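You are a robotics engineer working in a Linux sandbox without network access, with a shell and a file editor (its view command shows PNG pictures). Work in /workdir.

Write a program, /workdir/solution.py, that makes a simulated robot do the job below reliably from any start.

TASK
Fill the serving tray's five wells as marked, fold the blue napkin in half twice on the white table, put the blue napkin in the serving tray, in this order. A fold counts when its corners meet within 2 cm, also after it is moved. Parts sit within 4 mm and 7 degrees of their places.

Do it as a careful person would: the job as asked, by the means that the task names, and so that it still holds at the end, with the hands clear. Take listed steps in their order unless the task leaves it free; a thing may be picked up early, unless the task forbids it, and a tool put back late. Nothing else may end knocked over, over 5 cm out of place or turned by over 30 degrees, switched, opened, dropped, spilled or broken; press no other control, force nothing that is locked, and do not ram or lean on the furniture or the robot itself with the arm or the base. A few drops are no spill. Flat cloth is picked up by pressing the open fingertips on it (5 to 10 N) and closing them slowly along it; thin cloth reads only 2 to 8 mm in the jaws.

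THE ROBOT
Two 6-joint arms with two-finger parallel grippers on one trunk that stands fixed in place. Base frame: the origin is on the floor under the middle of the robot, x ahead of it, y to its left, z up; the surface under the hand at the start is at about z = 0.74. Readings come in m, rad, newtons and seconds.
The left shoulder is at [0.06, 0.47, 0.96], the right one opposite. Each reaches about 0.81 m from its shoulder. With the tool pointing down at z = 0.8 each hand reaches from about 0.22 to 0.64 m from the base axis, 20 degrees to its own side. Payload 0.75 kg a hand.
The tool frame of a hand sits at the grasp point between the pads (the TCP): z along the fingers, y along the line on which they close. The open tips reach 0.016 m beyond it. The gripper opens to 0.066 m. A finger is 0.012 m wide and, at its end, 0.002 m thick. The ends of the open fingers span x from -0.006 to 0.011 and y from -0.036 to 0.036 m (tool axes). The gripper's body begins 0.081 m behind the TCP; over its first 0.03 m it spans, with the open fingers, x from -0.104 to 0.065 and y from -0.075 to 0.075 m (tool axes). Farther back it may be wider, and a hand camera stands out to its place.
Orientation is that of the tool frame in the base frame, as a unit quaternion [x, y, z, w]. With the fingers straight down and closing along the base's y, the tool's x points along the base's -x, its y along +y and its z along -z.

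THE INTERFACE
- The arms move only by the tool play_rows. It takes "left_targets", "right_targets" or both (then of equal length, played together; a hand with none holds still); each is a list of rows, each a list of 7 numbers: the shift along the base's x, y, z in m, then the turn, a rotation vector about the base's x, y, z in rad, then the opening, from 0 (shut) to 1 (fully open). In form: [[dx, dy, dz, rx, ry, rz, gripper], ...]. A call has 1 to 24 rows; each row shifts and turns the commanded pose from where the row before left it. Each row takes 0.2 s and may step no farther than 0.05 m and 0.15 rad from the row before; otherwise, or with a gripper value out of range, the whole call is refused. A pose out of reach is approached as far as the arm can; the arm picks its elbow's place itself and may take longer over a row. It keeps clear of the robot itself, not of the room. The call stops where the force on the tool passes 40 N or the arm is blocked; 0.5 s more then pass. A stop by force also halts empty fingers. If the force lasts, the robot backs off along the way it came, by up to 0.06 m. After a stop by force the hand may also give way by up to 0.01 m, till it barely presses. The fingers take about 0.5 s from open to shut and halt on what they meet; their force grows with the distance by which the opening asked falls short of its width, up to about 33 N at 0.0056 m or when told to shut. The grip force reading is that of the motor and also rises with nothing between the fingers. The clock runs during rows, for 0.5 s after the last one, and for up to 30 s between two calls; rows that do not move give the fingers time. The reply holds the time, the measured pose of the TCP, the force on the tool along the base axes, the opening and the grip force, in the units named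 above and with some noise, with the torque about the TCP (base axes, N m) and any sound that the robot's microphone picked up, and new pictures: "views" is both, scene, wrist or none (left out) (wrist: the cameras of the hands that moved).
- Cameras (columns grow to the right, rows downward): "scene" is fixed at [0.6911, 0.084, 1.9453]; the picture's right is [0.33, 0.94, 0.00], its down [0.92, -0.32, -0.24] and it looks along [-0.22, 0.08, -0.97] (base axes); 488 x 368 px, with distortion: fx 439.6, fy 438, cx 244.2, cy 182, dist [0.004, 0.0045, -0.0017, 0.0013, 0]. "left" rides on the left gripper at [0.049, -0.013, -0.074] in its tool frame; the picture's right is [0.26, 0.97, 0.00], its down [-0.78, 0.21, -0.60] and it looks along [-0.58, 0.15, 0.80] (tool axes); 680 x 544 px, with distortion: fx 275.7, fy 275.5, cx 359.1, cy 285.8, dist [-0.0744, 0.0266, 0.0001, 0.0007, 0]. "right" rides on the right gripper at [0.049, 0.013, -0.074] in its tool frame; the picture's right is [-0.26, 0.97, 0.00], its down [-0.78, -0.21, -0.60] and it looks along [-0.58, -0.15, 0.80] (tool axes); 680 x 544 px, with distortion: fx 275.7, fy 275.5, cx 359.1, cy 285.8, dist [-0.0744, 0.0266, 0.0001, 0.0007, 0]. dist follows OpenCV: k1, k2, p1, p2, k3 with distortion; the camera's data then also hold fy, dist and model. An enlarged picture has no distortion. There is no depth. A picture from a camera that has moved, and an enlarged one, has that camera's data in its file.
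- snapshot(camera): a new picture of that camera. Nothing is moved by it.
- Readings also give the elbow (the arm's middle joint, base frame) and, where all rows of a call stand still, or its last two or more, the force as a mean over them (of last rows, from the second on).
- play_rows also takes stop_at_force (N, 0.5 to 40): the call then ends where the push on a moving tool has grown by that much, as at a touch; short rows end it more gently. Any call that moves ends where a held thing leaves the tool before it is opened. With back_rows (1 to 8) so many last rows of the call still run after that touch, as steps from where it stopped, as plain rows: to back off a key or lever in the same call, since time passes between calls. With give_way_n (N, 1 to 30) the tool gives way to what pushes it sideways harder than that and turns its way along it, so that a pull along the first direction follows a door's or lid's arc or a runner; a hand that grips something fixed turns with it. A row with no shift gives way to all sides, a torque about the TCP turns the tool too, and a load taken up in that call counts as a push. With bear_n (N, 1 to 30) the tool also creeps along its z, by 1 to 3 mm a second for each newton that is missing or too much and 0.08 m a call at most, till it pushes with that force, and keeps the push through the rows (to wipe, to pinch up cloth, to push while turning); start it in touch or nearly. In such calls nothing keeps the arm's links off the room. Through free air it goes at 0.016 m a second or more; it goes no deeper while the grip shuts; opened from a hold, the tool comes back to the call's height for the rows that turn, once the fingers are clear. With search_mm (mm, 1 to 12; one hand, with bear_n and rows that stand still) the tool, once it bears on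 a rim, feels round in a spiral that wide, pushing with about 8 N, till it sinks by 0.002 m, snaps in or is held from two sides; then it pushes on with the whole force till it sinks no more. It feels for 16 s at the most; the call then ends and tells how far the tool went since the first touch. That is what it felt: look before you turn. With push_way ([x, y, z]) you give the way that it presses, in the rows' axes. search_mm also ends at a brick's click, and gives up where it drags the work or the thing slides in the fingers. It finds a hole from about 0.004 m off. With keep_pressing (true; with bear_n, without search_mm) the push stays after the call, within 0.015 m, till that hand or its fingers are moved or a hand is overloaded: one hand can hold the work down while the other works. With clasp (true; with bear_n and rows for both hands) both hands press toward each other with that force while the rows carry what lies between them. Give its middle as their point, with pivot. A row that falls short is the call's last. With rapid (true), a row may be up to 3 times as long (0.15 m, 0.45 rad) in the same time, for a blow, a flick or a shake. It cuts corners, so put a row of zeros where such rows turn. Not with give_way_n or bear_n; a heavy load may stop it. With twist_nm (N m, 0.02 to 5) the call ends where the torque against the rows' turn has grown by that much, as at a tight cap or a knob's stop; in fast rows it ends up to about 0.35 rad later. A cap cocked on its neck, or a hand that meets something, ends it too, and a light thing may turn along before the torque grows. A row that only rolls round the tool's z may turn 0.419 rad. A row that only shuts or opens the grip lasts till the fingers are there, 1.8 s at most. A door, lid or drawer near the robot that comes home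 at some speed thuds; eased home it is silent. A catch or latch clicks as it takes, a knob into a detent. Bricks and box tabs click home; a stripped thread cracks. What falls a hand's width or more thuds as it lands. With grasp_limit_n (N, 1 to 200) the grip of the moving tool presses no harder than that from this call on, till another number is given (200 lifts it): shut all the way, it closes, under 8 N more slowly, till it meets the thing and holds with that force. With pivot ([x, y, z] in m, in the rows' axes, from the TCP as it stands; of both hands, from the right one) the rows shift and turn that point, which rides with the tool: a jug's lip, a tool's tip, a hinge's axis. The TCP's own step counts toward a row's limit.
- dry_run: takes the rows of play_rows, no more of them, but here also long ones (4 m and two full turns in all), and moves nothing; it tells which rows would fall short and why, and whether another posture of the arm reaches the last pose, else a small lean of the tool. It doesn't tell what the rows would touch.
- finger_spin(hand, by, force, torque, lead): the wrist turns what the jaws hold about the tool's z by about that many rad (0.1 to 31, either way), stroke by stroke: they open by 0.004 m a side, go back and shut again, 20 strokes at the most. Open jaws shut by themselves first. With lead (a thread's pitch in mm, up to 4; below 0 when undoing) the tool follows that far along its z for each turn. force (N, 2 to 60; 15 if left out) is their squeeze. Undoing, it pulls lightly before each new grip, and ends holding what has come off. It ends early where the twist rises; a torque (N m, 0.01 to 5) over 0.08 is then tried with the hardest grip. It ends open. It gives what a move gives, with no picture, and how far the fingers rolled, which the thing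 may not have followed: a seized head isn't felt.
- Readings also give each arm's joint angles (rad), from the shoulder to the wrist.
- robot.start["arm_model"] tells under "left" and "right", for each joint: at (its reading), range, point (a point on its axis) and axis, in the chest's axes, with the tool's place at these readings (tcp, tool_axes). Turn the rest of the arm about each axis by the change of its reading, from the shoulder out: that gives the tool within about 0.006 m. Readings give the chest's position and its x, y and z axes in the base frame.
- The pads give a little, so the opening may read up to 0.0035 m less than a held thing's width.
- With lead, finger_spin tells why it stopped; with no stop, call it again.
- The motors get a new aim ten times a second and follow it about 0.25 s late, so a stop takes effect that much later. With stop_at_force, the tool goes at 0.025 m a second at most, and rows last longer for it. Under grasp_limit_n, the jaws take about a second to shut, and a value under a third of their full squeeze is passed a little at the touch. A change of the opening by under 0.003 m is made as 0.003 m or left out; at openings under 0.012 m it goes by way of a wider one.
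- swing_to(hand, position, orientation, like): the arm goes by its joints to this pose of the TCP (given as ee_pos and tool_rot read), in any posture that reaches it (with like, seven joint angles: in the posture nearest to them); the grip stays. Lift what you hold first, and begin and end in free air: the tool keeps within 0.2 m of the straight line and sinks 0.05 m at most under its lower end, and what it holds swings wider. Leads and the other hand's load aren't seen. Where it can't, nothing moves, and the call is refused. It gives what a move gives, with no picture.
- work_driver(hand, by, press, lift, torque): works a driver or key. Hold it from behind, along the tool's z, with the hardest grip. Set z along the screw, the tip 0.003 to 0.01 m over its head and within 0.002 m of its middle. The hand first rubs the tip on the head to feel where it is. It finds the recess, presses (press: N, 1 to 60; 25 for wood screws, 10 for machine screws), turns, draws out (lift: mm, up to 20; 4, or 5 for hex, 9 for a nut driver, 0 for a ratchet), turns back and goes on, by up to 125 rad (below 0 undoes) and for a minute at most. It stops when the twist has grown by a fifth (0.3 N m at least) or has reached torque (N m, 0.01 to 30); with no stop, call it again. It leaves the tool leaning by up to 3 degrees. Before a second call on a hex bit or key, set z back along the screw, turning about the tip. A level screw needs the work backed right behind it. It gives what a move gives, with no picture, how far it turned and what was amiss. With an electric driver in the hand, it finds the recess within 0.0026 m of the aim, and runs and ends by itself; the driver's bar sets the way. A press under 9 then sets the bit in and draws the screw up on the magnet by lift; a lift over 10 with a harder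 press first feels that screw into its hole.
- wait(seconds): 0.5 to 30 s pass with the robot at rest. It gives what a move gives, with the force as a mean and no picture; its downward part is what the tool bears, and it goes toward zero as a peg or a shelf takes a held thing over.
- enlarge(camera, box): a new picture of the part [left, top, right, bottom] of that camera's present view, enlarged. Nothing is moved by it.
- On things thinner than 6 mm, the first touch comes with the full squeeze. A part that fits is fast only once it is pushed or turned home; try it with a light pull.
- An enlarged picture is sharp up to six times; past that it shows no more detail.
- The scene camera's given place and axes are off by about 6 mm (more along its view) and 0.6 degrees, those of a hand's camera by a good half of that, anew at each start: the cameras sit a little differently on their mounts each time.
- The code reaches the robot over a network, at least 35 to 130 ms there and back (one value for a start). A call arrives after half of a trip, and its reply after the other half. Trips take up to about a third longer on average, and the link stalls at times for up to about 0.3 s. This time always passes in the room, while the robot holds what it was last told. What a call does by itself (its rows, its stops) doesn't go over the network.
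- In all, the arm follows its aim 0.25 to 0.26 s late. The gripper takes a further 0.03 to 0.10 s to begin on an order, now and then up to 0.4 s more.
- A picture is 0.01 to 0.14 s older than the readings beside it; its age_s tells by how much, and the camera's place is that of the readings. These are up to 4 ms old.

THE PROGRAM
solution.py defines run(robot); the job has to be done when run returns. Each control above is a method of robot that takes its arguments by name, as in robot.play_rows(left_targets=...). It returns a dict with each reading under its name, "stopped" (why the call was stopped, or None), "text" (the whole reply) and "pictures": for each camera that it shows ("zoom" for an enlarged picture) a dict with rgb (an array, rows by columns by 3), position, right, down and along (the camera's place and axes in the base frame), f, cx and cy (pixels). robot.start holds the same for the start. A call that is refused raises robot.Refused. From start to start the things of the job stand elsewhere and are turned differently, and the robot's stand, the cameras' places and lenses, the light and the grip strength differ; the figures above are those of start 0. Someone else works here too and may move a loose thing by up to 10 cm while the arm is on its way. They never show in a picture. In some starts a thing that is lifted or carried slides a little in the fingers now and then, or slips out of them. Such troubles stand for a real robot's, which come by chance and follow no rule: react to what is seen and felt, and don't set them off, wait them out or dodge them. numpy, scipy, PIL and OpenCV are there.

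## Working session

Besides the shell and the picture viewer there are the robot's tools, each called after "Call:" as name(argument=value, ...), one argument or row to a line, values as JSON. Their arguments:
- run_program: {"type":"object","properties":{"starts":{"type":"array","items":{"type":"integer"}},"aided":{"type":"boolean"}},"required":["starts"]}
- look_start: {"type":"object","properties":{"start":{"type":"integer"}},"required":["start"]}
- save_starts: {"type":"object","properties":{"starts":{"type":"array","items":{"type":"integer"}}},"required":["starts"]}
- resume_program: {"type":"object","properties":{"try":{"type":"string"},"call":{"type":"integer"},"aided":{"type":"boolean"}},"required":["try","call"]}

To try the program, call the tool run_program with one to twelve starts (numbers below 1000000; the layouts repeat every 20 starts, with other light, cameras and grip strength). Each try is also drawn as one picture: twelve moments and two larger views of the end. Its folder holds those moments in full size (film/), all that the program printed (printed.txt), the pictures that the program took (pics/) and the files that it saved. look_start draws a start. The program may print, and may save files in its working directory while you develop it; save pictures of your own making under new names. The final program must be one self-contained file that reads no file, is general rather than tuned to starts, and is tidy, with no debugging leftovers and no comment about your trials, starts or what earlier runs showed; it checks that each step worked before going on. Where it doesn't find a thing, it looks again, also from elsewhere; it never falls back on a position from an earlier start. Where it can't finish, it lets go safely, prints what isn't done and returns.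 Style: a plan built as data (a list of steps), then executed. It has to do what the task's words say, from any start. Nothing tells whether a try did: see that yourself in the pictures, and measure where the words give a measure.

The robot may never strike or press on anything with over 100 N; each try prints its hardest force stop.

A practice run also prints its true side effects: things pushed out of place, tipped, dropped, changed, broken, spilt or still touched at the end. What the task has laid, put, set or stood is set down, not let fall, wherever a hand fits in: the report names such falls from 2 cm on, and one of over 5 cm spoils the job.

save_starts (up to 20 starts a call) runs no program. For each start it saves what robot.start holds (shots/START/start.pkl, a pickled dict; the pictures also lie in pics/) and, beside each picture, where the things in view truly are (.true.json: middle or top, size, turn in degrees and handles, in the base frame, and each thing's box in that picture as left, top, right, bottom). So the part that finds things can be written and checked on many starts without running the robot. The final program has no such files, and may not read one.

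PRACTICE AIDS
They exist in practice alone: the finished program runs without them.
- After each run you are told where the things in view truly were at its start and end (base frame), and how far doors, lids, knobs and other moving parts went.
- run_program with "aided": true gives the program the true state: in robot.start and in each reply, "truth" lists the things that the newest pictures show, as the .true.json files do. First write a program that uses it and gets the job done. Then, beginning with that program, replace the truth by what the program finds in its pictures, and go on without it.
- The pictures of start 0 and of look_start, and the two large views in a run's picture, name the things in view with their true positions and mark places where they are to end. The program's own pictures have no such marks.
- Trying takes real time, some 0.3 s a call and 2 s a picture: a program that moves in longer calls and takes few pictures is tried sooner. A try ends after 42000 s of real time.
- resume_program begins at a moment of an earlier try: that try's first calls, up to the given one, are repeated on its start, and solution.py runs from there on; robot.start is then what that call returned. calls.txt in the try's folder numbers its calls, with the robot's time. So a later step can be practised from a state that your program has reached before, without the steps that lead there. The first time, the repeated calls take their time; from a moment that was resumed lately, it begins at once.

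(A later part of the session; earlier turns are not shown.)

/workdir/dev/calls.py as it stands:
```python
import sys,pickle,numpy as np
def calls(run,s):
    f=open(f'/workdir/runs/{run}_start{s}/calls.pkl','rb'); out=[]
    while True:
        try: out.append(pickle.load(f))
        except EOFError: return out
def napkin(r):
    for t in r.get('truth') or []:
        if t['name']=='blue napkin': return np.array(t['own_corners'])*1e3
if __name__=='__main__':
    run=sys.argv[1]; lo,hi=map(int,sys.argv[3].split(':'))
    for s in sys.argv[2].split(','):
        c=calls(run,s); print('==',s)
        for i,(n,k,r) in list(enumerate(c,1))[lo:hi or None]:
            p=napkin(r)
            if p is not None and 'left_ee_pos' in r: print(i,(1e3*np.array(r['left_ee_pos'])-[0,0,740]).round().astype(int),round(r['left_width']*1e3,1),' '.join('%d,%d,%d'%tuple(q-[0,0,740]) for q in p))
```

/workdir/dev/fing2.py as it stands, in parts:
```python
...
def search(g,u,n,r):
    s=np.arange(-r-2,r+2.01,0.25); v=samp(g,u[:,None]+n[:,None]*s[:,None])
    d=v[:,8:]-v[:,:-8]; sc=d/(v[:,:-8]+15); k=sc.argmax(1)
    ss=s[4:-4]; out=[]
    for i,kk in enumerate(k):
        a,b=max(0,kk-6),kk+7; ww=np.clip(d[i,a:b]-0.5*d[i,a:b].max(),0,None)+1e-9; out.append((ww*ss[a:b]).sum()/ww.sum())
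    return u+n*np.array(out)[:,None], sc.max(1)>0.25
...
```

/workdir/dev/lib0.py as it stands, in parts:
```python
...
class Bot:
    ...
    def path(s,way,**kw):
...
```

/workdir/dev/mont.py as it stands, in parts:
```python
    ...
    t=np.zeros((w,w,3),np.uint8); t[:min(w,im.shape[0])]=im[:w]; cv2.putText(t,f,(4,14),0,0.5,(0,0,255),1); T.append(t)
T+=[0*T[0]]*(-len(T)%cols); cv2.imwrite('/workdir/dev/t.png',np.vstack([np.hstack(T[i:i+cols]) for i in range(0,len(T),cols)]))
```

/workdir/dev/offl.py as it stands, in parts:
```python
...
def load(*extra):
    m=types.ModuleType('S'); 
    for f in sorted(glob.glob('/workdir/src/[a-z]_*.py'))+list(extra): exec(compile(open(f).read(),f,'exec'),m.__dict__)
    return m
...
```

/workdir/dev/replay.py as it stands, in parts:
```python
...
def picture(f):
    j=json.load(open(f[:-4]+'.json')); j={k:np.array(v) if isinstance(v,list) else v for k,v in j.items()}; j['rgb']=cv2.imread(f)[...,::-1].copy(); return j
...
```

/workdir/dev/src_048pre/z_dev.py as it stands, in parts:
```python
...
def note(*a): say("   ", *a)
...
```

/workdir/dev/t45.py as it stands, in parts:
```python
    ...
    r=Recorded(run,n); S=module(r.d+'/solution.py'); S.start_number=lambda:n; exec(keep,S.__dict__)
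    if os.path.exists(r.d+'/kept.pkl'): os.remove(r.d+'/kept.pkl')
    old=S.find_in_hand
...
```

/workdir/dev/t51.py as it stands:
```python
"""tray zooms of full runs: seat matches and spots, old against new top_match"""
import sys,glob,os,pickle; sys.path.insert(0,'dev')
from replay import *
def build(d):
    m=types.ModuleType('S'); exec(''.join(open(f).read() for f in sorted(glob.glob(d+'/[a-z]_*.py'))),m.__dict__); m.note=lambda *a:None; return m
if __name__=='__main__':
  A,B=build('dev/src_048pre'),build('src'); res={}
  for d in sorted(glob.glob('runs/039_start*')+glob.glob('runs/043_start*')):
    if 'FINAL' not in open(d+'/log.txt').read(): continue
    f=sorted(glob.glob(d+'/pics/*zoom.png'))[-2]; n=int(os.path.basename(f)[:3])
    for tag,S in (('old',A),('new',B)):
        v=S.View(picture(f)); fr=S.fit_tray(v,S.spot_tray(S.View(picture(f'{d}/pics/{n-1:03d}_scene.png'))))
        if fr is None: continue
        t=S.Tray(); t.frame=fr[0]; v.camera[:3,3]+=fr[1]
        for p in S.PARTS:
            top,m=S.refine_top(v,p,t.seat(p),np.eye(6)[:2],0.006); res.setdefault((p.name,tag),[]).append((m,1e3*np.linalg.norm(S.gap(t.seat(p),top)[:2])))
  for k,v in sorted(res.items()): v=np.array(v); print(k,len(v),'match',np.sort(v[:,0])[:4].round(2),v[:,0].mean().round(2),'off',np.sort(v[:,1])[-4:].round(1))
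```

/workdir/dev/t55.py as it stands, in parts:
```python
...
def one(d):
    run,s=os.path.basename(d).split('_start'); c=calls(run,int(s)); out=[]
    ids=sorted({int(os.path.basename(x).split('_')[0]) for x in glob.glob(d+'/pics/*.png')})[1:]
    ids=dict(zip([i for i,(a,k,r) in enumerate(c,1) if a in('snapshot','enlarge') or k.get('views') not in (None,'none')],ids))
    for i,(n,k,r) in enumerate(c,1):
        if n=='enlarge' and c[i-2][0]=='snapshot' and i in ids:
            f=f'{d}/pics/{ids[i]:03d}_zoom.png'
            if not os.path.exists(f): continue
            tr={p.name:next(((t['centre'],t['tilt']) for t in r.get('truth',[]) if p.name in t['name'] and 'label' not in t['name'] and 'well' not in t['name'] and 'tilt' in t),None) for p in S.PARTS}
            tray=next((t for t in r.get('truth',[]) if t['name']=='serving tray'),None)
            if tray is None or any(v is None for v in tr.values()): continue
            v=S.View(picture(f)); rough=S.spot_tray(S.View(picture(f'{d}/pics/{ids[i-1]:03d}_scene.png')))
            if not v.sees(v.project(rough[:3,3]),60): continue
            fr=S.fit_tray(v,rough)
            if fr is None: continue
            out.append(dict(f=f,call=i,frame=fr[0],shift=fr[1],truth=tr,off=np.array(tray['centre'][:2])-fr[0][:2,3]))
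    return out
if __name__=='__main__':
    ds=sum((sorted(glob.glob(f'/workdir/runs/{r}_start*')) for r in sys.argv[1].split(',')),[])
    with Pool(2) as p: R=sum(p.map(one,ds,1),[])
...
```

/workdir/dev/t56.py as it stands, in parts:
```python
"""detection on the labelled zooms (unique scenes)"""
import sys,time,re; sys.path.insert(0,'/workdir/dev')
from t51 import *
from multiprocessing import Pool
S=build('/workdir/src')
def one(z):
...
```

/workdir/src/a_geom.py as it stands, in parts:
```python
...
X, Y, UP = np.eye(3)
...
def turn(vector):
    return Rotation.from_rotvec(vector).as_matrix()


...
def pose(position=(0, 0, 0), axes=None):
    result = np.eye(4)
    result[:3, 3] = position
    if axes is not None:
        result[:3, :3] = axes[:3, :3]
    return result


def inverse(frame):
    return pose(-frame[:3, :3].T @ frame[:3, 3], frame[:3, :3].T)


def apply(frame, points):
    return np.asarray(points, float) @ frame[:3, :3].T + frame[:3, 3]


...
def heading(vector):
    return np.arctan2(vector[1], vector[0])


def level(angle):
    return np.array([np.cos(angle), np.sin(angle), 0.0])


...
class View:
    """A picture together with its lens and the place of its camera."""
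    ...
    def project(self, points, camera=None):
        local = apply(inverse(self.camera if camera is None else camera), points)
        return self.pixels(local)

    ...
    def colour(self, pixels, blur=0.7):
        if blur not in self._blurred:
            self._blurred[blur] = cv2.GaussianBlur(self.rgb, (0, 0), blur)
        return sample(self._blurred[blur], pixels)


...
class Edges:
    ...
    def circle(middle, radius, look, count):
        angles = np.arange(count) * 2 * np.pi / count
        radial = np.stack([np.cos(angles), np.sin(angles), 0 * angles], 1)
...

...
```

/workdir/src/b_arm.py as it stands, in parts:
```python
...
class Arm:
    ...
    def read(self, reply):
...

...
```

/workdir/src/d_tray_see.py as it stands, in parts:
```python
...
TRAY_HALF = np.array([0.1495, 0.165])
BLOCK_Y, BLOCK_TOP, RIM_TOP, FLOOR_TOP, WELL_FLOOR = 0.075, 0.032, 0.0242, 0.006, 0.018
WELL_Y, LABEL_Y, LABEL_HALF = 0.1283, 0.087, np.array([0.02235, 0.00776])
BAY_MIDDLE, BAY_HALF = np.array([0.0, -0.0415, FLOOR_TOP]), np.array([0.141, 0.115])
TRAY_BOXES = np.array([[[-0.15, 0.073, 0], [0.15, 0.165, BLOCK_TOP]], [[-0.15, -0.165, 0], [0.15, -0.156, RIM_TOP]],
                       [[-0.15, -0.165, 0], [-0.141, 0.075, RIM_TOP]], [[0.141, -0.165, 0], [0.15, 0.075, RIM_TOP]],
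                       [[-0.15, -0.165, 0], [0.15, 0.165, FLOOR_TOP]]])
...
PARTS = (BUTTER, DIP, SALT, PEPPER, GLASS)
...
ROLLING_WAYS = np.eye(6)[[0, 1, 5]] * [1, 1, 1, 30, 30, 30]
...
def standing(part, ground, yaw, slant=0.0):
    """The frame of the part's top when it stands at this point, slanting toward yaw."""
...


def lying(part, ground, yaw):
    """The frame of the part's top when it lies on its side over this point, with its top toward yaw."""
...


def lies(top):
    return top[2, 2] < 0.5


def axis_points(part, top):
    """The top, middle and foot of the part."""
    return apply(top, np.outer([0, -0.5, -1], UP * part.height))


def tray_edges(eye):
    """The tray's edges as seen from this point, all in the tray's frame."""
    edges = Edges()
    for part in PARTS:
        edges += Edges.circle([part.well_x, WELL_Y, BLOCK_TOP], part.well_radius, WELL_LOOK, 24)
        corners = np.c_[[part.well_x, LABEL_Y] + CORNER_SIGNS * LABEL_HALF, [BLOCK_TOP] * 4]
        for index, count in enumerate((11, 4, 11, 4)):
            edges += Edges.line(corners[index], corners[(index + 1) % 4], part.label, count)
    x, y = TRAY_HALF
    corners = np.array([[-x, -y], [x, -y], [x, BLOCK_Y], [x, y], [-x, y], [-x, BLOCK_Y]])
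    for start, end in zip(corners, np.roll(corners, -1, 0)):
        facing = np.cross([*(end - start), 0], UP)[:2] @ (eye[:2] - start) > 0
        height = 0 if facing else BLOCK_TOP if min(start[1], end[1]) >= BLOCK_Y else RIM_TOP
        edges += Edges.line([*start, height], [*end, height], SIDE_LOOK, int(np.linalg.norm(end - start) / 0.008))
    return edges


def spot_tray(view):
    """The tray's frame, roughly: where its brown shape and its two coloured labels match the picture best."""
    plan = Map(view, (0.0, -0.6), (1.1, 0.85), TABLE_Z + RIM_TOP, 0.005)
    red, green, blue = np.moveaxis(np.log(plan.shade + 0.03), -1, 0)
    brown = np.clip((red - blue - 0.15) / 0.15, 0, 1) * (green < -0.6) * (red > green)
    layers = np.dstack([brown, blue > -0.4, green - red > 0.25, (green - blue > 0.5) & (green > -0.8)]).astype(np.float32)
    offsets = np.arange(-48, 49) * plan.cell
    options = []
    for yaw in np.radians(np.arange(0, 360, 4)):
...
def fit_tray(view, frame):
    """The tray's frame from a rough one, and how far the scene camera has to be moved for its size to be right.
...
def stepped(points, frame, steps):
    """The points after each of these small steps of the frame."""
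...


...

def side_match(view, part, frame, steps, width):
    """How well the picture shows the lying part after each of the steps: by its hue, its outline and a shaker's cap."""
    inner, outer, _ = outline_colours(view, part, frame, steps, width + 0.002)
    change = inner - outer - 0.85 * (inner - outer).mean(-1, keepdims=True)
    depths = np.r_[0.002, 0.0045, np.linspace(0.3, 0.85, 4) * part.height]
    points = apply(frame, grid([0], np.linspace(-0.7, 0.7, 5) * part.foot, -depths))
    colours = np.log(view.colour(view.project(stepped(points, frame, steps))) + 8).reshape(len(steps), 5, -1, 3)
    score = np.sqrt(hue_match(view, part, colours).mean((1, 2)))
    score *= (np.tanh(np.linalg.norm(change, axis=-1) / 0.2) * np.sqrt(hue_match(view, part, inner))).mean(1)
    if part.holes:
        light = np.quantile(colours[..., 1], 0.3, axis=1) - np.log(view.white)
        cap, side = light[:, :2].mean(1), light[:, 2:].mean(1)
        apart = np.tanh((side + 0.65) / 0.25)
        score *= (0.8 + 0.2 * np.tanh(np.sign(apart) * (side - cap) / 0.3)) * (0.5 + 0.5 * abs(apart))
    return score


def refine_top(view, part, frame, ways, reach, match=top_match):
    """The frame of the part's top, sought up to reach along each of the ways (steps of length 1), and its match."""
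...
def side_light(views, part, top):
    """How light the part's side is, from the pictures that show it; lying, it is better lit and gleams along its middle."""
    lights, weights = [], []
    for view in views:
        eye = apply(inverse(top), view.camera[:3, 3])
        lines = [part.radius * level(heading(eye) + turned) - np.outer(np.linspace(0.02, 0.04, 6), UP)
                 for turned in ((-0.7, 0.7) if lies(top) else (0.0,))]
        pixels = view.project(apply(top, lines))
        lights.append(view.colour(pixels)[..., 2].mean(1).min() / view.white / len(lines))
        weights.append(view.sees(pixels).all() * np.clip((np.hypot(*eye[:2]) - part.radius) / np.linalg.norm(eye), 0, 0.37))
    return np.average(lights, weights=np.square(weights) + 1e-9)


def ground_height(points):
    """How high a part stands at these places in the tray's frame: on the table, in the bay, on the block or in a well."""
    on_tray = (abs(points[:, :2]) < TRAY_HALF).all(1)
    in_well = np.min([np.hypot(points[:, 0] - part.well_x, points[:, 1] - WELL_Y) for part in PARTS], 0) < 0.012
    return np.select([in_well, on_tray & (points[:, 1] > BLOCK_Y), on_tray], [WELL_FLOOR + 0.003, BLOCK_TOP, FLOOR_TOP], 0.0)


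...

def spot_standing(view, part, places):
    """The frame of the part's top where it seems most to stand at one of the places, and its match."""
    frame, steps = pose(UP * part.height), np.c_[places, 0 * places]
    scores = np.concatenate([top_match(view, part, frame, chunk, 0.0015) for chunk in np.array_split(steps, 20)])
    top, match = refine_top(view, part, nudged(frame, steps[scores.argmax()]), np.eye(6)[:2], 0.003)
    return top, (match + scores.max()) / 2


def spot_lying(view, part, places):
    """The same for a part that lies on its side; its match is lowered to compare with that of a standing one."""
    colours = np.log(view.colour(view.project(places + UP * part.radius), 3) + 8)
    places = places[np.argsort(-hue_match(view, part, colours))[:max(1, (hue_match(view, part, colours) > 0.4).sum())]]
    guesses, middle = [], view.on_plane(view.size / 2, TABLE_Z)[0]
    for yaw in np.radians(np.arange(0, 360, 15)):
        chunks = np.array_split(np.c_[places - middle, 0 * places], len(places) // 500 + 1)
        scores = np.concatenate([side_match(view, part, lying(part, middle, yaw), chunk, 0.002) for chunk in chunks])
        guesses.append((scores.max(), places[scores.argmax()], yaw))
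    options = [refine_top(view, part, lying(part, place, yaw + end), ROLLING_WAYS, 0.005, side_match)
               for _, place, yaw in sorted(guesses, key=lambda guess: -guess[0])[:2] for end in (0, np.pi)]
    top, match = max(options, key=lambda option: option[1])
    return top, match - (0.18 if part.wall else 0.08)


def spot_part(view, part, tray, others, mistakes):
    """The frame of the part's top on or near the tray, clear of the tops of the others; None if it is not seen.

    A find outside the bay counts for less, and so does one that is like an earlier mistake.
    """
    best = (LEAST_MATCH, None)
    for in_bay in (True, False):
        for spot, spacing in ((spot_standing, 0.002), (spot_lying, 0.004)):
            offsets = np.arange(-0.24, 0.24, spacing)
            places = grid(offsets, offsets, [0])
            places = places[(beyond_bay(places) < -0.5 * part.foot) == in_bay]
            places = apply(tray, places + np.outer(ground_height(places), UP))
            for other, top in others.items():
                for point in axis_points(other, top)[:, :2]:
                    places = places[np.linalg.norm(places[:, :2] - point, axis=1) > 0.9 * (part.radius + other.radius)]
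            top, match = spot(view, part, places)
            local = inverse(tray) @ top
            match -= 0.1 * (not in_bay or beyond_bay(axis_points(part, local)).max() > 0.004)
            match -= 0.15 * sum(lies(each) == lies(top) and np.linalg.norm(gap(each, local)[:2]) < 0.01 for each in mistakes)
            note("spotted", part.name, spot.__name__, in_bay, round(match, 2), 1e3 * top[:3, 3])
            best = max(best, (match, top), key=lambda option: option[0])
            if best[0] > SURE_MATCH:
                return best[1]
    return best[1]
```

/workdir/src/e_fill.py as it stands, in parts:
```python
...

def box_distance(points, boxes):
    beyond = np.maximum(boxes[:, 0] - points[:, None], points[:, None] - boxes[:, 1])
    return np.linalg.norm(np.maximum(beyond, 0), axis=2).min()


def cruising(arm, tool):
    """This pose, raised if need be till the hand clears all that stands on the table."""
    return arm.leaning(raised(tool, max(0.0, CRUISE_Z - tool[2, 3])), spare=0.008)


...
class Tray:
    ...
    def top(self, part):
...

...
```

```bash
cd /workdir && python3 - <<'E'
import sys,re; sys.path.insert(0,'dev')
from calls import calls
import numpy as np
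for s,name in ((1,'salt'),(6,'butter')):
    c=calls('050',s); L=open(f'runs/050_start{s}/log.txt').read().split('\n'); on=False
    for l in L:
        if l.startswith('KNOCKED'): on=name in l
        if l.startswith(('RESULT','TROUBLE')): on=False
        if on and 'pick lean' in l: print(l[:150]); k=7
        m=re.match(r'\[(\d+)\]',l)
        if on and m and locals().get('k',0)>0:
            k-=1; r=c[int(m[1])-1][2]; t=[t for t in r.get('truth') or [] if name in t['name'] and 'tilt' in t]
            if k<4 or t: print('  ',re.sub(r' +',' ',l)[:110],[(x['centre'],x['tilt']) for x in t[:1]])
E
```

```text
    pick lean 28.0 [507, 432, 770] [-52.  28. 123.] place lean 55.0 [494, 438, 786] [51. 78. 41.] width 0.026 
   [98] t=214.1 (295) | l [511.2 426.9 825.4] e[ 3.8 -4.7 4.3] F[2. 0. 3.] w43.6  [([0.51, 0.452, 0.76], 90)]
   [99] t=215.3 (296) | l [508.6 430.5 799.2] e[ 2.6 -0.9 3.1] F[ 2. -0. 2.] w43.6  [([0.51, 0.452, 0.76], 90)]
   [100] t=216.7 (297) | l [508.9 430.1 771. ] e[ 2.9 -1.3 0.9] F[ 2. -0. 3.] w43.6  [([0.51, 0.452, 0.76], 90)]
   [101] t=218.9 (301) | l [508. 429.9 770. ] e[ 2. -1.5 -0.1] F[ 6. -1. 3.] w25.6  [([0.513, 0.451, 0.76], 90)]
   [102] t=222.5 (306) | l [496.9 438.1 828.8] e[ 2.5 -0.5 2.5] F[-9. -4. 2.] w25.6  [([0.493, 0.441, 0.812], 171)]
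   [103] t=224.0 (308) | l [496.3 438.5 799.8] e[ 1.8 -0.1 1.5] F[3. 1. 2.] w25.6  [([0.492, 0.441, 0.784], 171)]
   [104] t=226.2 (310) | l [494.7 437.9 790.3] e[-1.6 -0.6 -9.4] F[1. 0. 3.] w25.6  [([0.49, 0.44, 0.775], 171)]
    pick lean 0.0 [493, 432, 765] [ 0. 46. 73.] place lean 0.0 [498, 471, 765] [ 0. 46. 75.] width 0.026 RELAY
   [119] t=276.3 (380) | l [496.9 431.4 817.8] e[ 4. -0.8 1.8] F[ 1. -0. 2.] w45.8  [([0.49, 0.445, 0.773], 180)]
   [120] t=277.5 (381) | l [493.3 439.1 791.4] e[-1.1 1.2 0.4] F[ 2. -0. 3.] w45.8  [([0.49, 0.445, 0.773], 180)]
   [121] t=278.9 (382) | l [495.6 438.5 767.7] e[1.3 0.6 2.7] F[-7. 0. 3.] w45.8  [([0.49, 0.445, 0.773], 180)]
   [122] t=280.6 (385) | l [495.9 436.9 767.1] e[ 1.6 -1. 2.1] F[-5. -0. 4.] w25.6  [([0.491, 0.444, 0.774], 179)]
   [123] t=282.5 (388) | l [500.5 471.6 804.8] e[ 2.5 0.7 -0.2] F[-6. -0. -1.] w25.6  [([0.495, 0.479, 0.811], 180)]
   [124] t=283.7 (390) | l [500.1 472.4 781.1] e[2.2 1.4 4.1] F[ 2. -0. 3.] w25.6  [([0.495, 0.479, 0.788], 179)]
   [125] t=285.9 (392) | l [498.7 472.2 771.1] e[ -1.4 -0.3 -10. ] F[2. 1. 2.] w25.6  [([0.494, 0.479, 0.778], 179)]
    pick lean 32.0 [499, 473, 766] [-45.  49. 121.] place lean 49.0 [499, 479, 786] [44. 78. 43.] width 0.026 
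   [139] t=335.8 (460) | l [502.6 469.9 819.6] e[ 3. -3.1 2.7] F[-0. -1. 4.] w43.8  [([0.494, 0.478, 0.773], 180)]
   [140] t=337.4 (461) | l [496.4 475. 794.3] e[ 0.7 -0.8 2.3] F[-9. 2. 2.] w43.8  [([0.494, 0.478, 0.773], 180)]
   [141] t=338.8 (462) | l [496.1 476.2 767.6] e[0.3 0.3 1.7] F[-8. 0. 4.] w43.8  [([0.494, 0.478, 0.773], 180)]
   [142] t=340.1 (464) | l [497.9 475.7 767.5] e[ 2.1 -0.1 1.6] F[-4. 0. 4.] w24.6  [([0.495, 0.479, 0.774], 180)]
   [143] t=343.9 (469) | l [500.9 479.3 827.7] e[1.1 0.3 1.5] F[-8. -4. 2.] w23.2  [([0.497, 0.495, 0.837], 97)]
   [144] t=345.2 (470) | l [500.4 479.4 800.8] e[0.6 0.3 2.5] F[-4. -2. 3.] w23.2  [([0.497, 0.494, 0.811], 96)]
   [145] t=347.4 (473) | l [499.9 479.3 790.4] e[ -0.6 -0.1 -10.3] F[-4. -2. 3.] w23.2  [([0.496, 0.494, 0.8], 96)]
    pick lean 26.0 [506, 490, 763] [-35.  50. -64.] place lean 55.0 [499, 475, 791] [  48.   83. -139.] width 0.026 
   [166] t=408.9 (538) | l [511.3 493.5 819.1] e[5.6 3.6 5.3] F[ 2. -1. 3.] w45.4  [([0.5, 0.507, 0.76], 90)]
   [167] t=410.1 (539) | l [502.6 480.8 790.8] e[ 0.6 -0.1 1.9] F[1. 0. 4.] w45.4  [([0.5, 0.507, 0.76], 90)]
   [168] t=411.5 (539) | l [505.2 481.1 772.7] e[3.2 0.2 9.8] F[-5. 3. 15.] w45.4  [([0.5, 0.507, 0.76], 90)]
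   [169] t=413.0 (540) | l [507.7 482.2 835. ] e[2.3 1.1 2.4] F[-1. -0. -4.] w45.4  [([0.5, 0.507, 0.76], 90)]
   [170] t=417.2 (542) | l [ 246.4 562.2 1005.9] e[6.2 2.1 5.9] F[5. 1. 1.] w45.4 | r [ 239.5 -498.7 1001.5] e[-0 [([0.5, 0.507, 0.76], 90)]
   [173] t=422.4 (550) | l [514.9 419.4 908.6] e[1.9 4.5 3.6] F[-10. 2. -1.] w65.6  [([0.5, 0.507, 0.76], 90)]
   [174] t=425.5 (552) | l [505.3 357.6 907. ] e[3.6 1.5 2.1] F[ 8. -1. 1.] w65.6  [([0.5, 0.507, 0.76], 90)]
    pick lean 32.0 [506, 496, 766] [-41.  53. 122.] place lean 49.0 [500, 479, 786] [44. 78. 43.] width 0.026 
   [175] t=430.5 (557) | l [510.2 499.5 822.8] e[3.7 3.6 5.8] F[ 2. -1. 3.] w43.6  [([0.5, 0.507, 0.76], 90)]
   [176] t=431.7 (558) | l [505. 497.8 791.4] e[ 1.3 0.7 -0.6] F[ 2. -1. 3.] w43.6  [([0.5, 0.507, 0.76], 90)]
   [177] t=433.1 (559) | l [504.5 497.8 767.7] e[0.8 0.8 1.7] F[-7. 1. 3.] w43.6  [([0.5, 0.507, 0.76], 90)]
   [178] t=434.8 (561) | l [505. 498. 768.2] e[1.3 1. 2.2] F[-7. 2. 2.] w25.6  [([0.5, 0.507, 0.76], 90)]
   [179] t=438.7 (564) | l [502.1 481.3 831.4] e[2.4 2.5 5.1] F[-9. -4. 2.] w25.6  [([0.497, 0.483, 0.831], 10)]
   [180] t=440.2 (565) | l [501.5 480. 799.7] e[1.8 1.2 1.4] F[-10. -2. 3.] w25.6  [([0.497, 0.482, 0.799], 9)]
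   [181] t=442.4 (567) | l [501. 480.1 789.6] e[ -0.5 0.1 -10.1] F[-8. -2. 3.] w25.6  [([0.497, 0.482, 0.789], 9)]
    pick lean 26.0 [463, 436, 773] [-29.  57. 130.] place lean 45.0 [472, 425, 781] [47. 67. 42.] width 0.043 
   [128] t=341.4 (526) | l [464.8 433.4 848.4] e[ 2.7 -2.6 7.8] F[ 1. -1. 3.] w62.7  [([0.465, 0.44, 0.766], 86)]
   [129] t=342.5 (526) | l [463.6 438.7 818.2] e[ 0.6 -0.3 2.5] F[-4. 1. 3.] w62.7  [([0.465, 0.44, 0.766], 86)]
   [130] t=344.3 (527) | l [463.5 438.7 775.4] e[ 0.6 -0.3 2.6] F[-4. 2. 3.] w62.7  [([0.465, 0.44, 0.766], 86)]
   [131] t=346.0 (530) | l [463.8 438.6 775.3] e[ 0.9 -0.4 2.5] F[-5. 2. 2.] w39.1  [([0.467, 0.44, 0.766], 87)]
   [132] t=349.2 (534) | l [475. 423.7 827.3] e[ 2.6 -0.1 7. ] F[-7. -2. 2.] w39.1  [([0.479, 0.415, 0.822], 158)]
   [133] t=350.6 (535) | l [471.7 423. 795.9] e[-0.7 -0.8 3.4] F[0. 0. 3.] w39.1  [([0.475, 0.414, 0.79], 157)]
   [134] t=352.7 (537) | l [470.8 422.6 787. ] e[-0.9 -0.3 -9. ] F[1. 1. 3.] w39.1  [([0.474, 0.414, 0.781], 157)]
    pick lean 32.0 [490, 435, 770] [ 9. 90. 14.] place lean 39.0 [517, 474, 786] [-59.  45. 121.] width 0.043 
   [142] t=383.7 (573) | l [492.9 435.6 839.1] e[3. 0.9 2.1] F[2. 0. 3.] w61.0  [([0.48, 0.429, 0.767], 180)]
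   [143] t=384.8 (574) | l [490.3 434.2 812.9] e[-0.1 -1.2 0.7] F[-4. 0. 4.] w61.0  [([0.48, 0.429, 0.767], 180)]
   [144] t=386.6 (575) | l [491.4 434.6 772.1] e[ 1.1 -0.8 3. ] F[ 0. -1. 3.] w61.0  [([0.48, 0.429, 0.767], 180)]
   [145] t=388.2 (577) | l [490.9 434.5 771.3] e[ 0.7 -0.9 2.2] F[9. 0. 4.] w39.6  [([0.48, 0.43, 0.767], 180)]
   [146] t=391.8 (581) | l [517.8 472.1 826.8] e[ 1.6 -2.4 1.6] F[1. 0. 2.] w39.6  [([0.519, 0.469, 0.809], 110)]
   [147] t=393.0 (582) | l [515.2 472.8 796.8] e[-1.1 -1.7 -0.5] F[-1. 0. 3.] w39.6  [([0.518, 0.469, 0.78], 110)]
   [148] t=395.2 (584) | l [515.9 473.1 789.6] e[ 0.5 0.5 -7.1] F[-0. -1. 4.] w39.6  [([0.519, 0.47, 0.773], 109)]
    pick lean 26.0 [514, 472, 773] [  21.   73. -138.] place lean 45.0 [433, 472, 781] [-24.  87. -25.] width 0.043 
   [156] t=426.9 (617) | l [515.8 473. 843.3] e[2.3 1.6 2.4] F[ 0. -1. 3.] w61.5  [([0.514, 0.462, 0.766], 86)]
   [157] t=428.0 (618) | l [510. 469.4 814.6] e[ 0.2 -0. -1.2] F[2. 0. 3.] w61.5  [([0.514, 0.462, 0.766], 86)]
   [158] t=429.8 (619) | l [509.3 469.6 773.3] e[-0.5 0.2 0.4] F[-4. -1. 3.] w61.5  [([0.514, 0.462, 0.766], 86)]
   [159] t=431.6 (621) | l [508.6 470.7 772.2] e[-1.1 1.3 -0.8] F[-7. -2. 2.] w39.1  [([0.51, 0.464, 0.766], 87)]
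   [160] t=435.8 (625) | l [435.9 473.8 822. ] e[3.7 1.5 1.9] F[1. 0. 2.] w39.1  [([0.438, 0.473, 0.814], 16)]
   [161] t=437.2 (626) | l [432. 474.1 792.4] e[-0.4 1.9 0.2] F[-1. 1. 2.] w39.1  [([0.434, 0.474, 0.786], 15)]
   [162] t=439.4 (627) | l [429.8 474.1 784.9] e[-2.3 0. -7.5] F[-4. 1. 2.] w39.1  [([0.432, 0.475, 0.778], 15)]
```

```bash
cd /workdir && cat > dev/t61.py <<'E'
"""hand views of lying parts with the true direction"""
import sys,time,re; sys.path.insert(0,'/workdir/dev')
from t51 import *
def kept(runs):
    out=[]
    for d in sorted(sum((glob.glob(f'/workdir/runs/{r}_start*') for r in runs),[])):
        if not os.path.exists(d+'/kept.pkl'): continue
        run,s=os.path.basename(d).split('_start'); c=calls(run,int(s)); f=open(d+'/kept.pkl','rb')
        ids=sorted({int(os.path.basename(x).split('_')[0]) for x in glob.glob(d+'/pics/*.png')})[1:]
        ids=dict(zip([i for i,(a,k,r) in enumerate(c,1) if a in('snapshot','enlarge') or k.get('views') not in (None,'none')],ids))
        while True:
            try: k=pickle.load(f)
            except EOFError: break
            if k['kind']!='lying': continue
            k['f']=f"{d}/pics/{ids[k['call']]:03d}_left.png"; k['tag']=f"{run}_{s}/{k['call']}"
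            name=k['part']; tl=[t['tilt'] for i in range(k['call'],min(len(c),k['call']+6)) for t in (c[i][2].get('truth') or []) if name in t['name'] and 'tilt' in t and 'label' not in t['name']]
            k['tilts']=tl; z=max(i for i in ids if i<k['call'] and c[i-1][0]=='enlarge'); k['zoom']=f"{d}/pics/{ids[z]:03d}_zoom.png"; out.append(k)
    return out
def view(S,k):
    v=S.View(picture(k['f'])); v.camera=k['camera']; v.hidden=cv2.imdecode(k['hidden'],0); return v
if __name__=='__main__':
    S=build('/workdir/src'); T=[]
    for k in kept(['050']):
        if not re.search(sys.argv[1],k['part']) or k['truth']['tilt']>100: continue
        p=next(p for p in S.PARTS if p.name==k['part']); v=view(S,k); top,m=S.refine_top(v,p,k['top'],S.ROLLING_WAYS,0.008,S.side_match)
        mid=v.project(S.axis_points(p,top)); x,y=mid[1].astype(int); im=cv2.copyMakeBorder(cv2.imread(k['f']),200,200,200,200,0); r=85
        t=cv2.resize(im[y+200-r:y+200+r,x+200-r:x+200+r],(240,240)); cv2.circle(t,((mid[0]-[x-r,y-r])*240/2/r).astype(int),2,(0,0,255),-1)
        cv2.putText(t,f"{k['tag'][4:]} {k['tilts'][-1:]}",(3,14),0,0.5,(0,255,255),1); T.append(t)
    T+=[0*T[0]]*(-len(T)%6); cv2.imwrite('dev/t.png',np.vstack([np.hstack(T[i:i+6]) for i in range(0,len(T),6)]))
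E
python3 dev/t61.py 'salt|pot|glass'
```

```text
(no output)
```

View /workdir/dev/t.png

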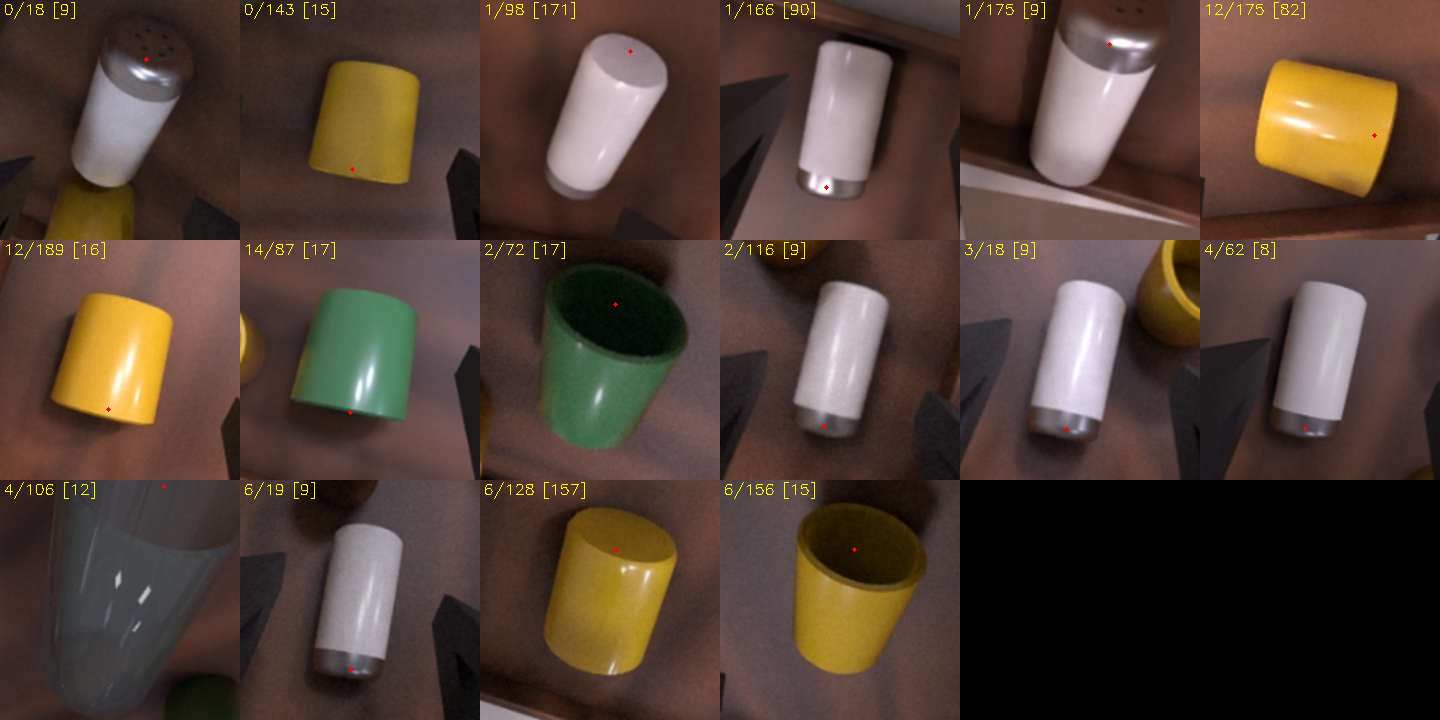

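```bash
cd /workdir && python3 - <<'E'
p='src/d_tray_see.py'; s=open(p).read()
old=s[s.index("    depths = np.r_[0.002, 0.0045"):s.index("    colours = np.log(view.colour(view.project(stepped(points, frame, steps))) + 8)")]
new='''    depths = np.r_[0.003, 0.006, np.linspace(0.3, 0.85, 4) * part.height]
    points = side_points(view, part, frame, np.linspace(-0.8, 0.8, 5), depths)
'''
s=s.replace(old,new)
s=s.replace('''def side_match(view''','''def side_points(view, part, top, angles, depths):
    """Points on the part's side, at these angles from where it faces the camera and these depths below its top."""
    facing = heading(apply(inverse(top), view.camera[:3, 3]))
    return apply(top, [part.foot * level(facing + angle) - UP * depth for angle in angles for depth in depths])


def side_match(view''')
old=s[s.index("        lines = [part.radius"):s.index("        weights.append(view.sees")]
new='''        angles = (-0.7, 0.7) if lies(top) else (0.0,)
        pixels = view.project(side_points(view, part, top, angles, np.linspace(0.02, 0.04, 6)))
        lights.append(view.colour(pixels)[:, 2].reshape(-1, 6).mean(1).min() / view.white / len(angles))
'''
s=s.replace(old,new)
s=s.replace('''def lies(top):
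    return top[2, 2] < 0.5
''','''def lies(top):
    return top[2, 2] < 0.85


def box_distance(points, boxes):
    beyond = np.maximum(boxes[:, 0] - points[:, None], points[:, None] - boxes[:, 1])
    return np.linalg.norm(np.maximum(beyond, 0), axis=2).min()


def ground_height(points):
    """How high a part stands at these places in the tray's frame: on the table, in the bay, on the block or in a well."""
    on_tray = (abs(points[:, :2]) < TRAY_HALF).all(1)
    in_well = np.min([np.hypot(points[:, 0] - part.well_x, points[:, 1] - WELL_Y) for part in PARTS], 0) < 0.012
    return np.select([in_well, on_tray & (points[:, 1] > BLOCK_Y), on_tray], [WELL_FLOOR + 0.003, BLOCK_TOP, FLOOR_TOP], 0.0)


def beyond_bay(points):
    """How far these points of the tray's frame lie outside its bay."""
    return (abs(points - BAY_MIDDLE)[..., :2] - BAY_HALF).max(-1)


def propped(part, top, tray):
    """The frame of the lying part's top if, with its foot in the bay, it rests on whatever edge it reaches across."""
    local = inverse(tray) @ top
    foot, yaw = axis_points(part, local)[2], heading(local[:3, 2])
    if beyond_bay(foot) > -0.5 * part.foot or beyond_bay(foot + part.height * level(yaw)) < 0.003:
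        return top
    underside = np.linspace([part.foot, 0, -part.height], [part.radius, 0, 0], 20)
    for slant in np.radians(np.arange(86, 35, -2)):
        local = standing(part, np.r_[foot[:2], FLOOR_TOP], yaw, slant)
        if box_distance(apply(local, underside), TRAY_BOXES[:4]) > 0:
            break
    return tray @ local
''')
old=s[s.rindex("def ground_height"):s.index("def spot_standing")]
s=s.replace(old,'''def refine_lying(view, part, top, tray, reach):
    """The frame of the top of the part that lies about there, either way round, and its match."""
    foot, middle = axis_points(part, top)[[2, 1]]
    options = []
    for end in (top, top @ pose(-UP * part.height, turn(X * np.pi))):
        guess = lying(part, np.r_[middle[:2], min(foot[2], top[2, 3]) - part.foot], heading(end[:3, 2]))
        guess, match = refine_top(view, part, guess, ROLLING_WAYS, reach, side_match)
        options.append((guess, match))
        for _ in range(2 * (propped(part, guess, tray) is not guess)):
            guess, match = refine_top(view, part, propped(part, guess, tray), ROLLING_WAYS, reach, side_match)
            options.append((guess, match))
    note("ends", [(round(float(m), 2), round(np.degrees(heading(t[:3, 2]))), round(np.degrees(np.arccos(t[2, 2])))) for t, m in options])
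    return max(options, key=lambda option: option[1])


''')
s=s.replace("def spot_standing(view, part, places):","def spot_standing(view, part, tray, places):").replace("def spot_lying(view, part, places):","def spot_lying(view, part, tray, places):").replace("spot(view, part, places)","spot(view, part, tray, places)")
old=s[s.index("    options = [refine_top(view, part, lying(part, place, yaw + end)"):s.index("    top, match = max(options, key=lambda option: option[1])\n    return top, match - ")]
s=s.replace(old,'''    options = [refine_lying(view, part, lying(part, place, yaw), tray, 0.005)
               for _, place, yaw in sorted(guesses, key=lambda guess: -guess[0])[:2]]
''')
s=s.replace("match -= 0.1 * (not in_bay or beyond_bay(axis_points(part, local)).max() > 0.004)","match -= 0.1 * (not in_bay or (beyond_bay(axis_points(part, local)).max() > 0.004 and local[2, 2] < 0.15))")
open(p,'w').write(s)
p='src/e_fill.py'; s=open(p).read()
old=s[s.index("def box_distance"):s.index("def cruising")]; s=s.replace(old,'')
open(p,'w').write(s)
E
cat > dev/t62.py <<'E'
import sys; sys.path.insert(0,'/workdir/dev')
from t61 import *
S=build('/workdir/src'); Z={}
for k in kept(['050']):
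    if k['truth']['tilt']>100: continue
    p=next(p for p in S.PARTS if p.name==k['part']); v=view(S,k); L=[]; S.note=lambda *a:L.append(a)
    z=S.View(picture(k['zoom'])); n=int(os.path.basename(k['zoom'])[:3]); fr=S.fit_tray(z,S.spot_tray(S.View(picture(k['zoom'][:-12]+f'{n-1:03d}_scene.png')))); z.camera[:3,3]+=fr[1]
    S.refine_lying(v,p,k['top'],fr[0],0.008); a=L[-1][1]; S.refine_lying(z,p,k['top'],fr[0],0.012); b=L[-1][1]
    print(k['tag'],p.name[:6],k['tilts'][-1:],'hand',[x[0] for x in a],[x[2] for x in a if x[2]<85],'zoom',[x[0] for x in b])
E
python3 dev/t62.py
```

```text
Traceback (most recent call last):
  File "/workdir/dev/t62.py", line 8, in <module>
    S.refine_lying(v,p,k['top'],fr[0],0.008); a=L[-1][1]; S.refine_lying(z,p,k['top'],fr[0],0.012); b=L[-1][1]
    ~~~~~~~~~~~~~~^^^^^^^^^^^^^^^^^^^^^^^^^^
  File "<string>", line 1113, in refine_lying
  File "<string>", line 920, in propped
NameError: name 'beyond_bay' is not defined
```

```bash
cd /workdir && grep -n '^def ' src/d_tray_see.py
```

```text
30:def ring(count):
35:def standing(part, ground, yaw, slant=0.0):
41:def lying(part, ground, yaw):
47:def lies(top):
51:def box_distance(points, boxes):
56:def refine_lying(view, part, top, tray, reach):
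71:def propped(part, top, tray):
85:def axis_points(part, top):
90:def tray_edges(eye):
107:def spot_tray(view):
127:def fit_tray(view, frame):
144:def circle_colours(view, frame, steps, radii, count):
152:def top_match(view, part, frame, steps, width):
166:def outline(view, part, frame, count=48):
176:def stepped(points, frame, steps):
181:def outline_colours(view, part, frame, steps, width):
188:def outline_match(view, part, frame, steps, width):
194:def close_match(view, part, frame, steps, width):
209:def hue_match(view, part, colours):
215:def side_points(view, part, top, angles, depths):
221:def side_match(view, part, frame, steps, width):
238:def refine_top(view, part, frame, ways, reach, match=top_match):
248:def side_light(views, part, top):
260:def refine_lying(view, part, top, tray, reach):
275:def spot_standing(view, part, tray, places):
283:def spot_lying(view, part, tray, places):
298:def spot_part(view, part, tray, others, mistakes):
```

```bash
cd /workdir && python3 - <<'E'
p='src/d_tray_see.py'; s=open(p).read()
a=s.index("def refine_lying"); b=s.index("def propped")
s=s[:a]+'''def ground_height(points):
    """How high a part stands at these places in the tray's frame: on the table, in the bay, on the block or in a well."""
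    on_tray = (abs(points[:, :2]) < TRAY_HALF).all(1)
    in_well = np.min([np.hypot(points[:, 0] - part.well_x, points[:, 1] - WELL_Y) for part in PARTS], 0) < 0.012
    return np.select([in_well, on_tray & (points[:, 1] > BLOCK_Y), on_tray], [WELL_FLOOR + 0.003, BLOCK_TOP, FLOOR_TOP], 0.0)


def beyond_bay(points):
    """How far these points of the tray's frame lie outside its bay."""
    return (abs(points - BAY_MIDDLE)[..., :2] - BAY_HALF).max(-1)


'''+s[b:]
open(p,'w').write(s)
E
python3 dev/t62.py
```

```text
050_0/18 salt s [9] hand [0.68, 0.66] [] zoom [0.83, 0.76]
050_0/61 pepper [9] hand [0.53, 0.39] [] zoom [0.7, 0.51]
050_0/86 pepper [91] hand [0.6, 0.57] [] zoom [0.66, 0.57]
050_0/100 pepper [10] hand [0.76, 0.58] [] zoom [0.61, 0.47]
050_0/143 butter [15] hand [0.87, 0.83] [] zoom [0.91, 0.91]
050_1/36 pepper [91] hand [0.72, 0.52] [] zoom [0.75, 0.62]
050_1/50 pepper [9] hand [0.78, 0.67] [] zoom [0.81, 0.61]
050_1/98 salt s [171] hand [0.7, 0.9] [] zoom [0.76, 0.93]
050_1/166 salt s [90] hand [0.85, 0.85] [] zoom [0.75, 0.77, 0.76, 0.76]
050_1/175 salt s [9] hand [0.69, 0.86, 0.66, 0.66] [66, 66] zoom [0.75, 0.77, 0.77, 0.77]
050_12/67 pepper [9] hand [0.74, 0.6] [] zoom [0.73, 0.51]
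050_12/175 butter [82] hand [0.76, 0.73] [] zoom [0.86, 0.84]
050_12/189 butter [16] hand [0.82, 0.78] [] zoom [0.85, 0.83]
050_14/35 pepper [90] hand [0.71, 0.63] [] zoom [0.61, 0.53]
050_14/49 pepper [9] hand [0.57, 0.57] [] zoom [0.62, 0.49]
050_14/87 dip po [17] hand [0.88, 0.82] [] zoom [0.83, 0.79]
050_2/18 pepper [90] hand [0.84, 0.75] [] zoom [0.73, 0.6]
050_2/32 pepper [9] hand [0.76, 0.63] [] zoom [0.66, 0.47]
050_2/72 dip po [17] hand [0.8, 0.69] [] zoom [0.9, 0.84]
050_2/116 salt s [9] hand [0.9, 0.83] [] zoom [0.88, 0.83]
050_3/18 salt s [9] hand [0.8, 0.71] [] zoom [0.86, 0.76]
050_4/20 pepper [10] hand [0.47, 0.45] [] zoom [0.67, 0.47]
050_4/62 salt s [8] hand [0.82, 0.65] [] zoom [0.86, 0.7]
050_4/106 juice  [12] hand [0.66, 0.66] [] zoom [0.54, 0.52]
050_6/19 salt s [9] hand [0.82, 0.74] [] zoom [0.88, 0.75]
050_6/58 pepper [5] hand [0.7, 0.57] [] zoom [0.67, 0.53]
050_6/128 butter [157] hand [0.83, 0.85] [] zoom [0.83, 0.82]
050_6/156 butter [15] hand [0.79, 0.77] [] zoom [0.86, 0.85]
050_63/58 pepper [89] hand [0.63, 0.61] [] zoom [0.74, 0.55]
050_63/72 pepper [8] hand [0.7, 0.59] [] zoom [0.67, 0.61]
```

```bash
cd /workdir && cat > dev/t62.py <<'E'
import sys; sys.path.insert(0,'/workdir/dev')
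from t61 import *
S=build('/workdir/src'); Z={}; UP=S.UP
def band(v,p,top):
    pts=S.side_points(v,p,top,np.linspace(-0.9,0.9,7),[0.0035,0.006,0.013,0.016]); c=np.log(v.colour(v.project(pts))[:,1]+8).reshape(7,2,2).mean(2)
    return np.median(abs(c[:,0]-c[:,1]))
def ends(v,p,top0,reach):
    out=[]; foot,middle=S.axis_points(p,top0)[[2,1]]
    for e in (0,np.pi):
        g=S.lying(p,np.r_[middle[:2],0.746],S.heading(top0[:3,2])+e); g,m=S.refine_top(v,p,g,S.ROLLING_WAYS,reach,S.side_match)
        g2,o=S.refine_top(v,p,g,S.ROLLING_WAYS,0.003,S.outline_match)
        out.append((m,o,band(v,p,g),band(v,p,g2)))
    return ' '.join('%.2f/%.2f'%x for x in list(zip(*out))[:4 if p.holes else 2])
for k in sorted(kept(['050']),key=lambda k:k['part']):
    if k['truth']['tilt']>100: continue
    p=next(p for p in S.PARTS if p.name==k['part']); v=view(S,k)
    z=S.View(picture(k['zoom'])); n=int(os.path.basename(k['zoom'])[:3]); fr=S.fit_tray(z,S.spot_tray(S.View(picture(k['zoom'][:-12]+f'{n-1:03d}_scene.png')))); z.camera[:3,3]+=fr[1]
    print(k['tag'][4:],p.name[:4],'FLIP'*(k['tilts'][-1]>150),'hand',ends(v,p,k['top'],0.008),'| zoom',ends(z,p,k['top'],0.012))
E
python3 dev/t62.py
```

```text
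0/143 butt  hand 0.87/0.83 0.66/0.51 | zoom 0.91/0.91 0.74/0.53
12/175 butt  hand 0.76/0.73 0.85/0.54 | zoom 0.86/0.84 0.63/0.50
12/189 butt  hand 0.82/0.78 0.78/0.55 | zoom 0.85/0.84 0.63/0.48
6/128 butt FLIP hand 0.83/0.85 0.61/0.74 | zoom 0.83/0.82 0.56/0.67
6/156 butt  hand 0.79/0.77 0.80/0.64 | zoom 0.86/0.85 0.69/0.49
14/87 dip   hand 0.88/0.82 0.59/0.42 | zoom 0.83/0.79 0.49/0.38
2/72 dip   hand 0.80/0.69 0.59/0.48 | zoom 0.90/0.84 0.47/0.40
4/106 juic  hand 0.66/0.66 0.37/0.29 | zoom 0.54/0.52 0.19/0.17
0/61 pepp  hand 0.53/0.39 0.51/0.39 0.48/0.10 0.58/0.08 | zoom 0.70/0.51 0.42/0.42 0.64/0.06 0.65/0.04
0/86 pepp  hand 0.60/0.57 0.61/0.52 0.61/0.06 0.79/0.09 | zoom 0.66/0.57 0.52/0.46 0.47/0.07 0.51/0.04
0/100 pepp  hand 0.76/0.58 0.71/0.71 0.75/0.08 0.75/0.01 | zoom 0.61/0.47 0.48/0.48 0.78/0.03 0.79/0.02
1/36 pepp  hand 0.72/0.52 0.60/0.60 0.34/0.04 0.66/0.04 | zoom 0.75/0.62 0.43/0.42 0.53/0.05 0.22/0.17
1/50 pepp  hand 0.78/0.67 0.71/0.72 0.63/0.02 0.67/0.01 | zoom 0.81/0.61 0.50/0.50 0.60/0.08 0.67/0.06
12/67 pepp  hand 0.74/0.60 0.77/0.77 0.59/0.09 0.62/0.03 | zoom 0.73/0.51 0.40/0.40 0.60/0.05 0.65/0.05
14/35 pepp  hand 0.71/0.63 0.83/0.83 0.77/0.10 0.71/0.05 | zoom 0.61/0.53 0.47/0.47 0.50/0.04 0.03/0.20
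14/49 pepp  hand 0.57/0.57 0.56/0.56 0.58/0.25 0.63/0.25 | zoom 0.62/0.49 0.32/0.33 0.28/0.05 0.03/0.15
2/18 pepp  hand 0.84/0.75 0.63/0.64 0.76/0.14 0.78/0.16 | zoom 0.73/0.60 0.39/0.39 0.67/0.11 0.63/0.14
2/32 pepp  hand 0.76/0.63 0.72/0.72 0.61/0.05 0.67/0.02 | zoom 0.66/0.47 0.40/0.36 0.52/0.14 0.26/0.10
4/20 pepp  hand 0.47/0.45 0.63/0.50 0.24/0.30 0.63/0.27 | zoom 0.67/0.47 0.50/0.50 0.61/0.10 0.66/0.28
6/58 pepp  hand 0.70/0.57 0.79/0.79 0.71/0.15 0.68/0.08 | zoom 0.67/0.53 0.46/0.46 0.60/0.18 0.58/0.08
63/58 pepp  hand 0.63/0.61 0.76/0.76 0.40/0.28 0.67/0.07 | zoom 0.74/0.55 0.55/0.55 0.62/0.07 0.68/0.05
63/72 pepp  hand 0.70/0.59 0.80/0.80 0.47/0.09 0.55/0.02 | zoom 0.67/0.61 0.51/0.51 0.66/0.07 0.65/0.12
0/18 salt  hand 0.68/0.66 0.74/0.74 0.47/0.07 0.46/0.02 | zoom 0.83/0.76 0.78/0.78 0.64/0.19 0.49/0.04
1/98 salt FLIP hand 0.70/0.90 0.89/0.89 0.05/0.69 0.03/0.53 | zoom 0.76/0.93 0.84/0.84 0.02/0.53 0.02/0.67
1/166 salt  hand 0.85/0.85 0.83/0.83 0.41/0.10 0.34/0.08 | zoom 0.75/0.77 0.73/0.70 0.47/0.92 0.69/1.08
1/175 salt  hand 0.69/0.86 0.74/0.72 0.57/0.19 0.70/0.26 | zoom 0.75/0.77 0.72/0.71 0.48/0.95 0.68/1.11
2/116 salt  hand 0.90/0.83 0.85/0.85 0.70/0.17 0.78/0.08 | zoom 0.88/0.83 0.74/0.74 0.53/0.29 0.53/0.06
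3/18 salt  hand 0.80/0.71 0.79/0.79 0.61/0.11 0.64/0.02 | zoom 0.86/0.76 0.76/0.76 0.52/0.09 0.53/0.02
4/62 salt  hand 0.82/0.65 0.81/0.81 0.61/0.05 0.71/0.01 | zoom 0.86/0.70 0.75/0.75 0.53/0.27 0.61/0.01
6/19 salt  hand 0.82/0.74 0.84/0.84 0.60/0.05 0.69/0.02 | zoom 0.88/0.75 0.74/0.74 0.54/0.16 0.64/0.03
```

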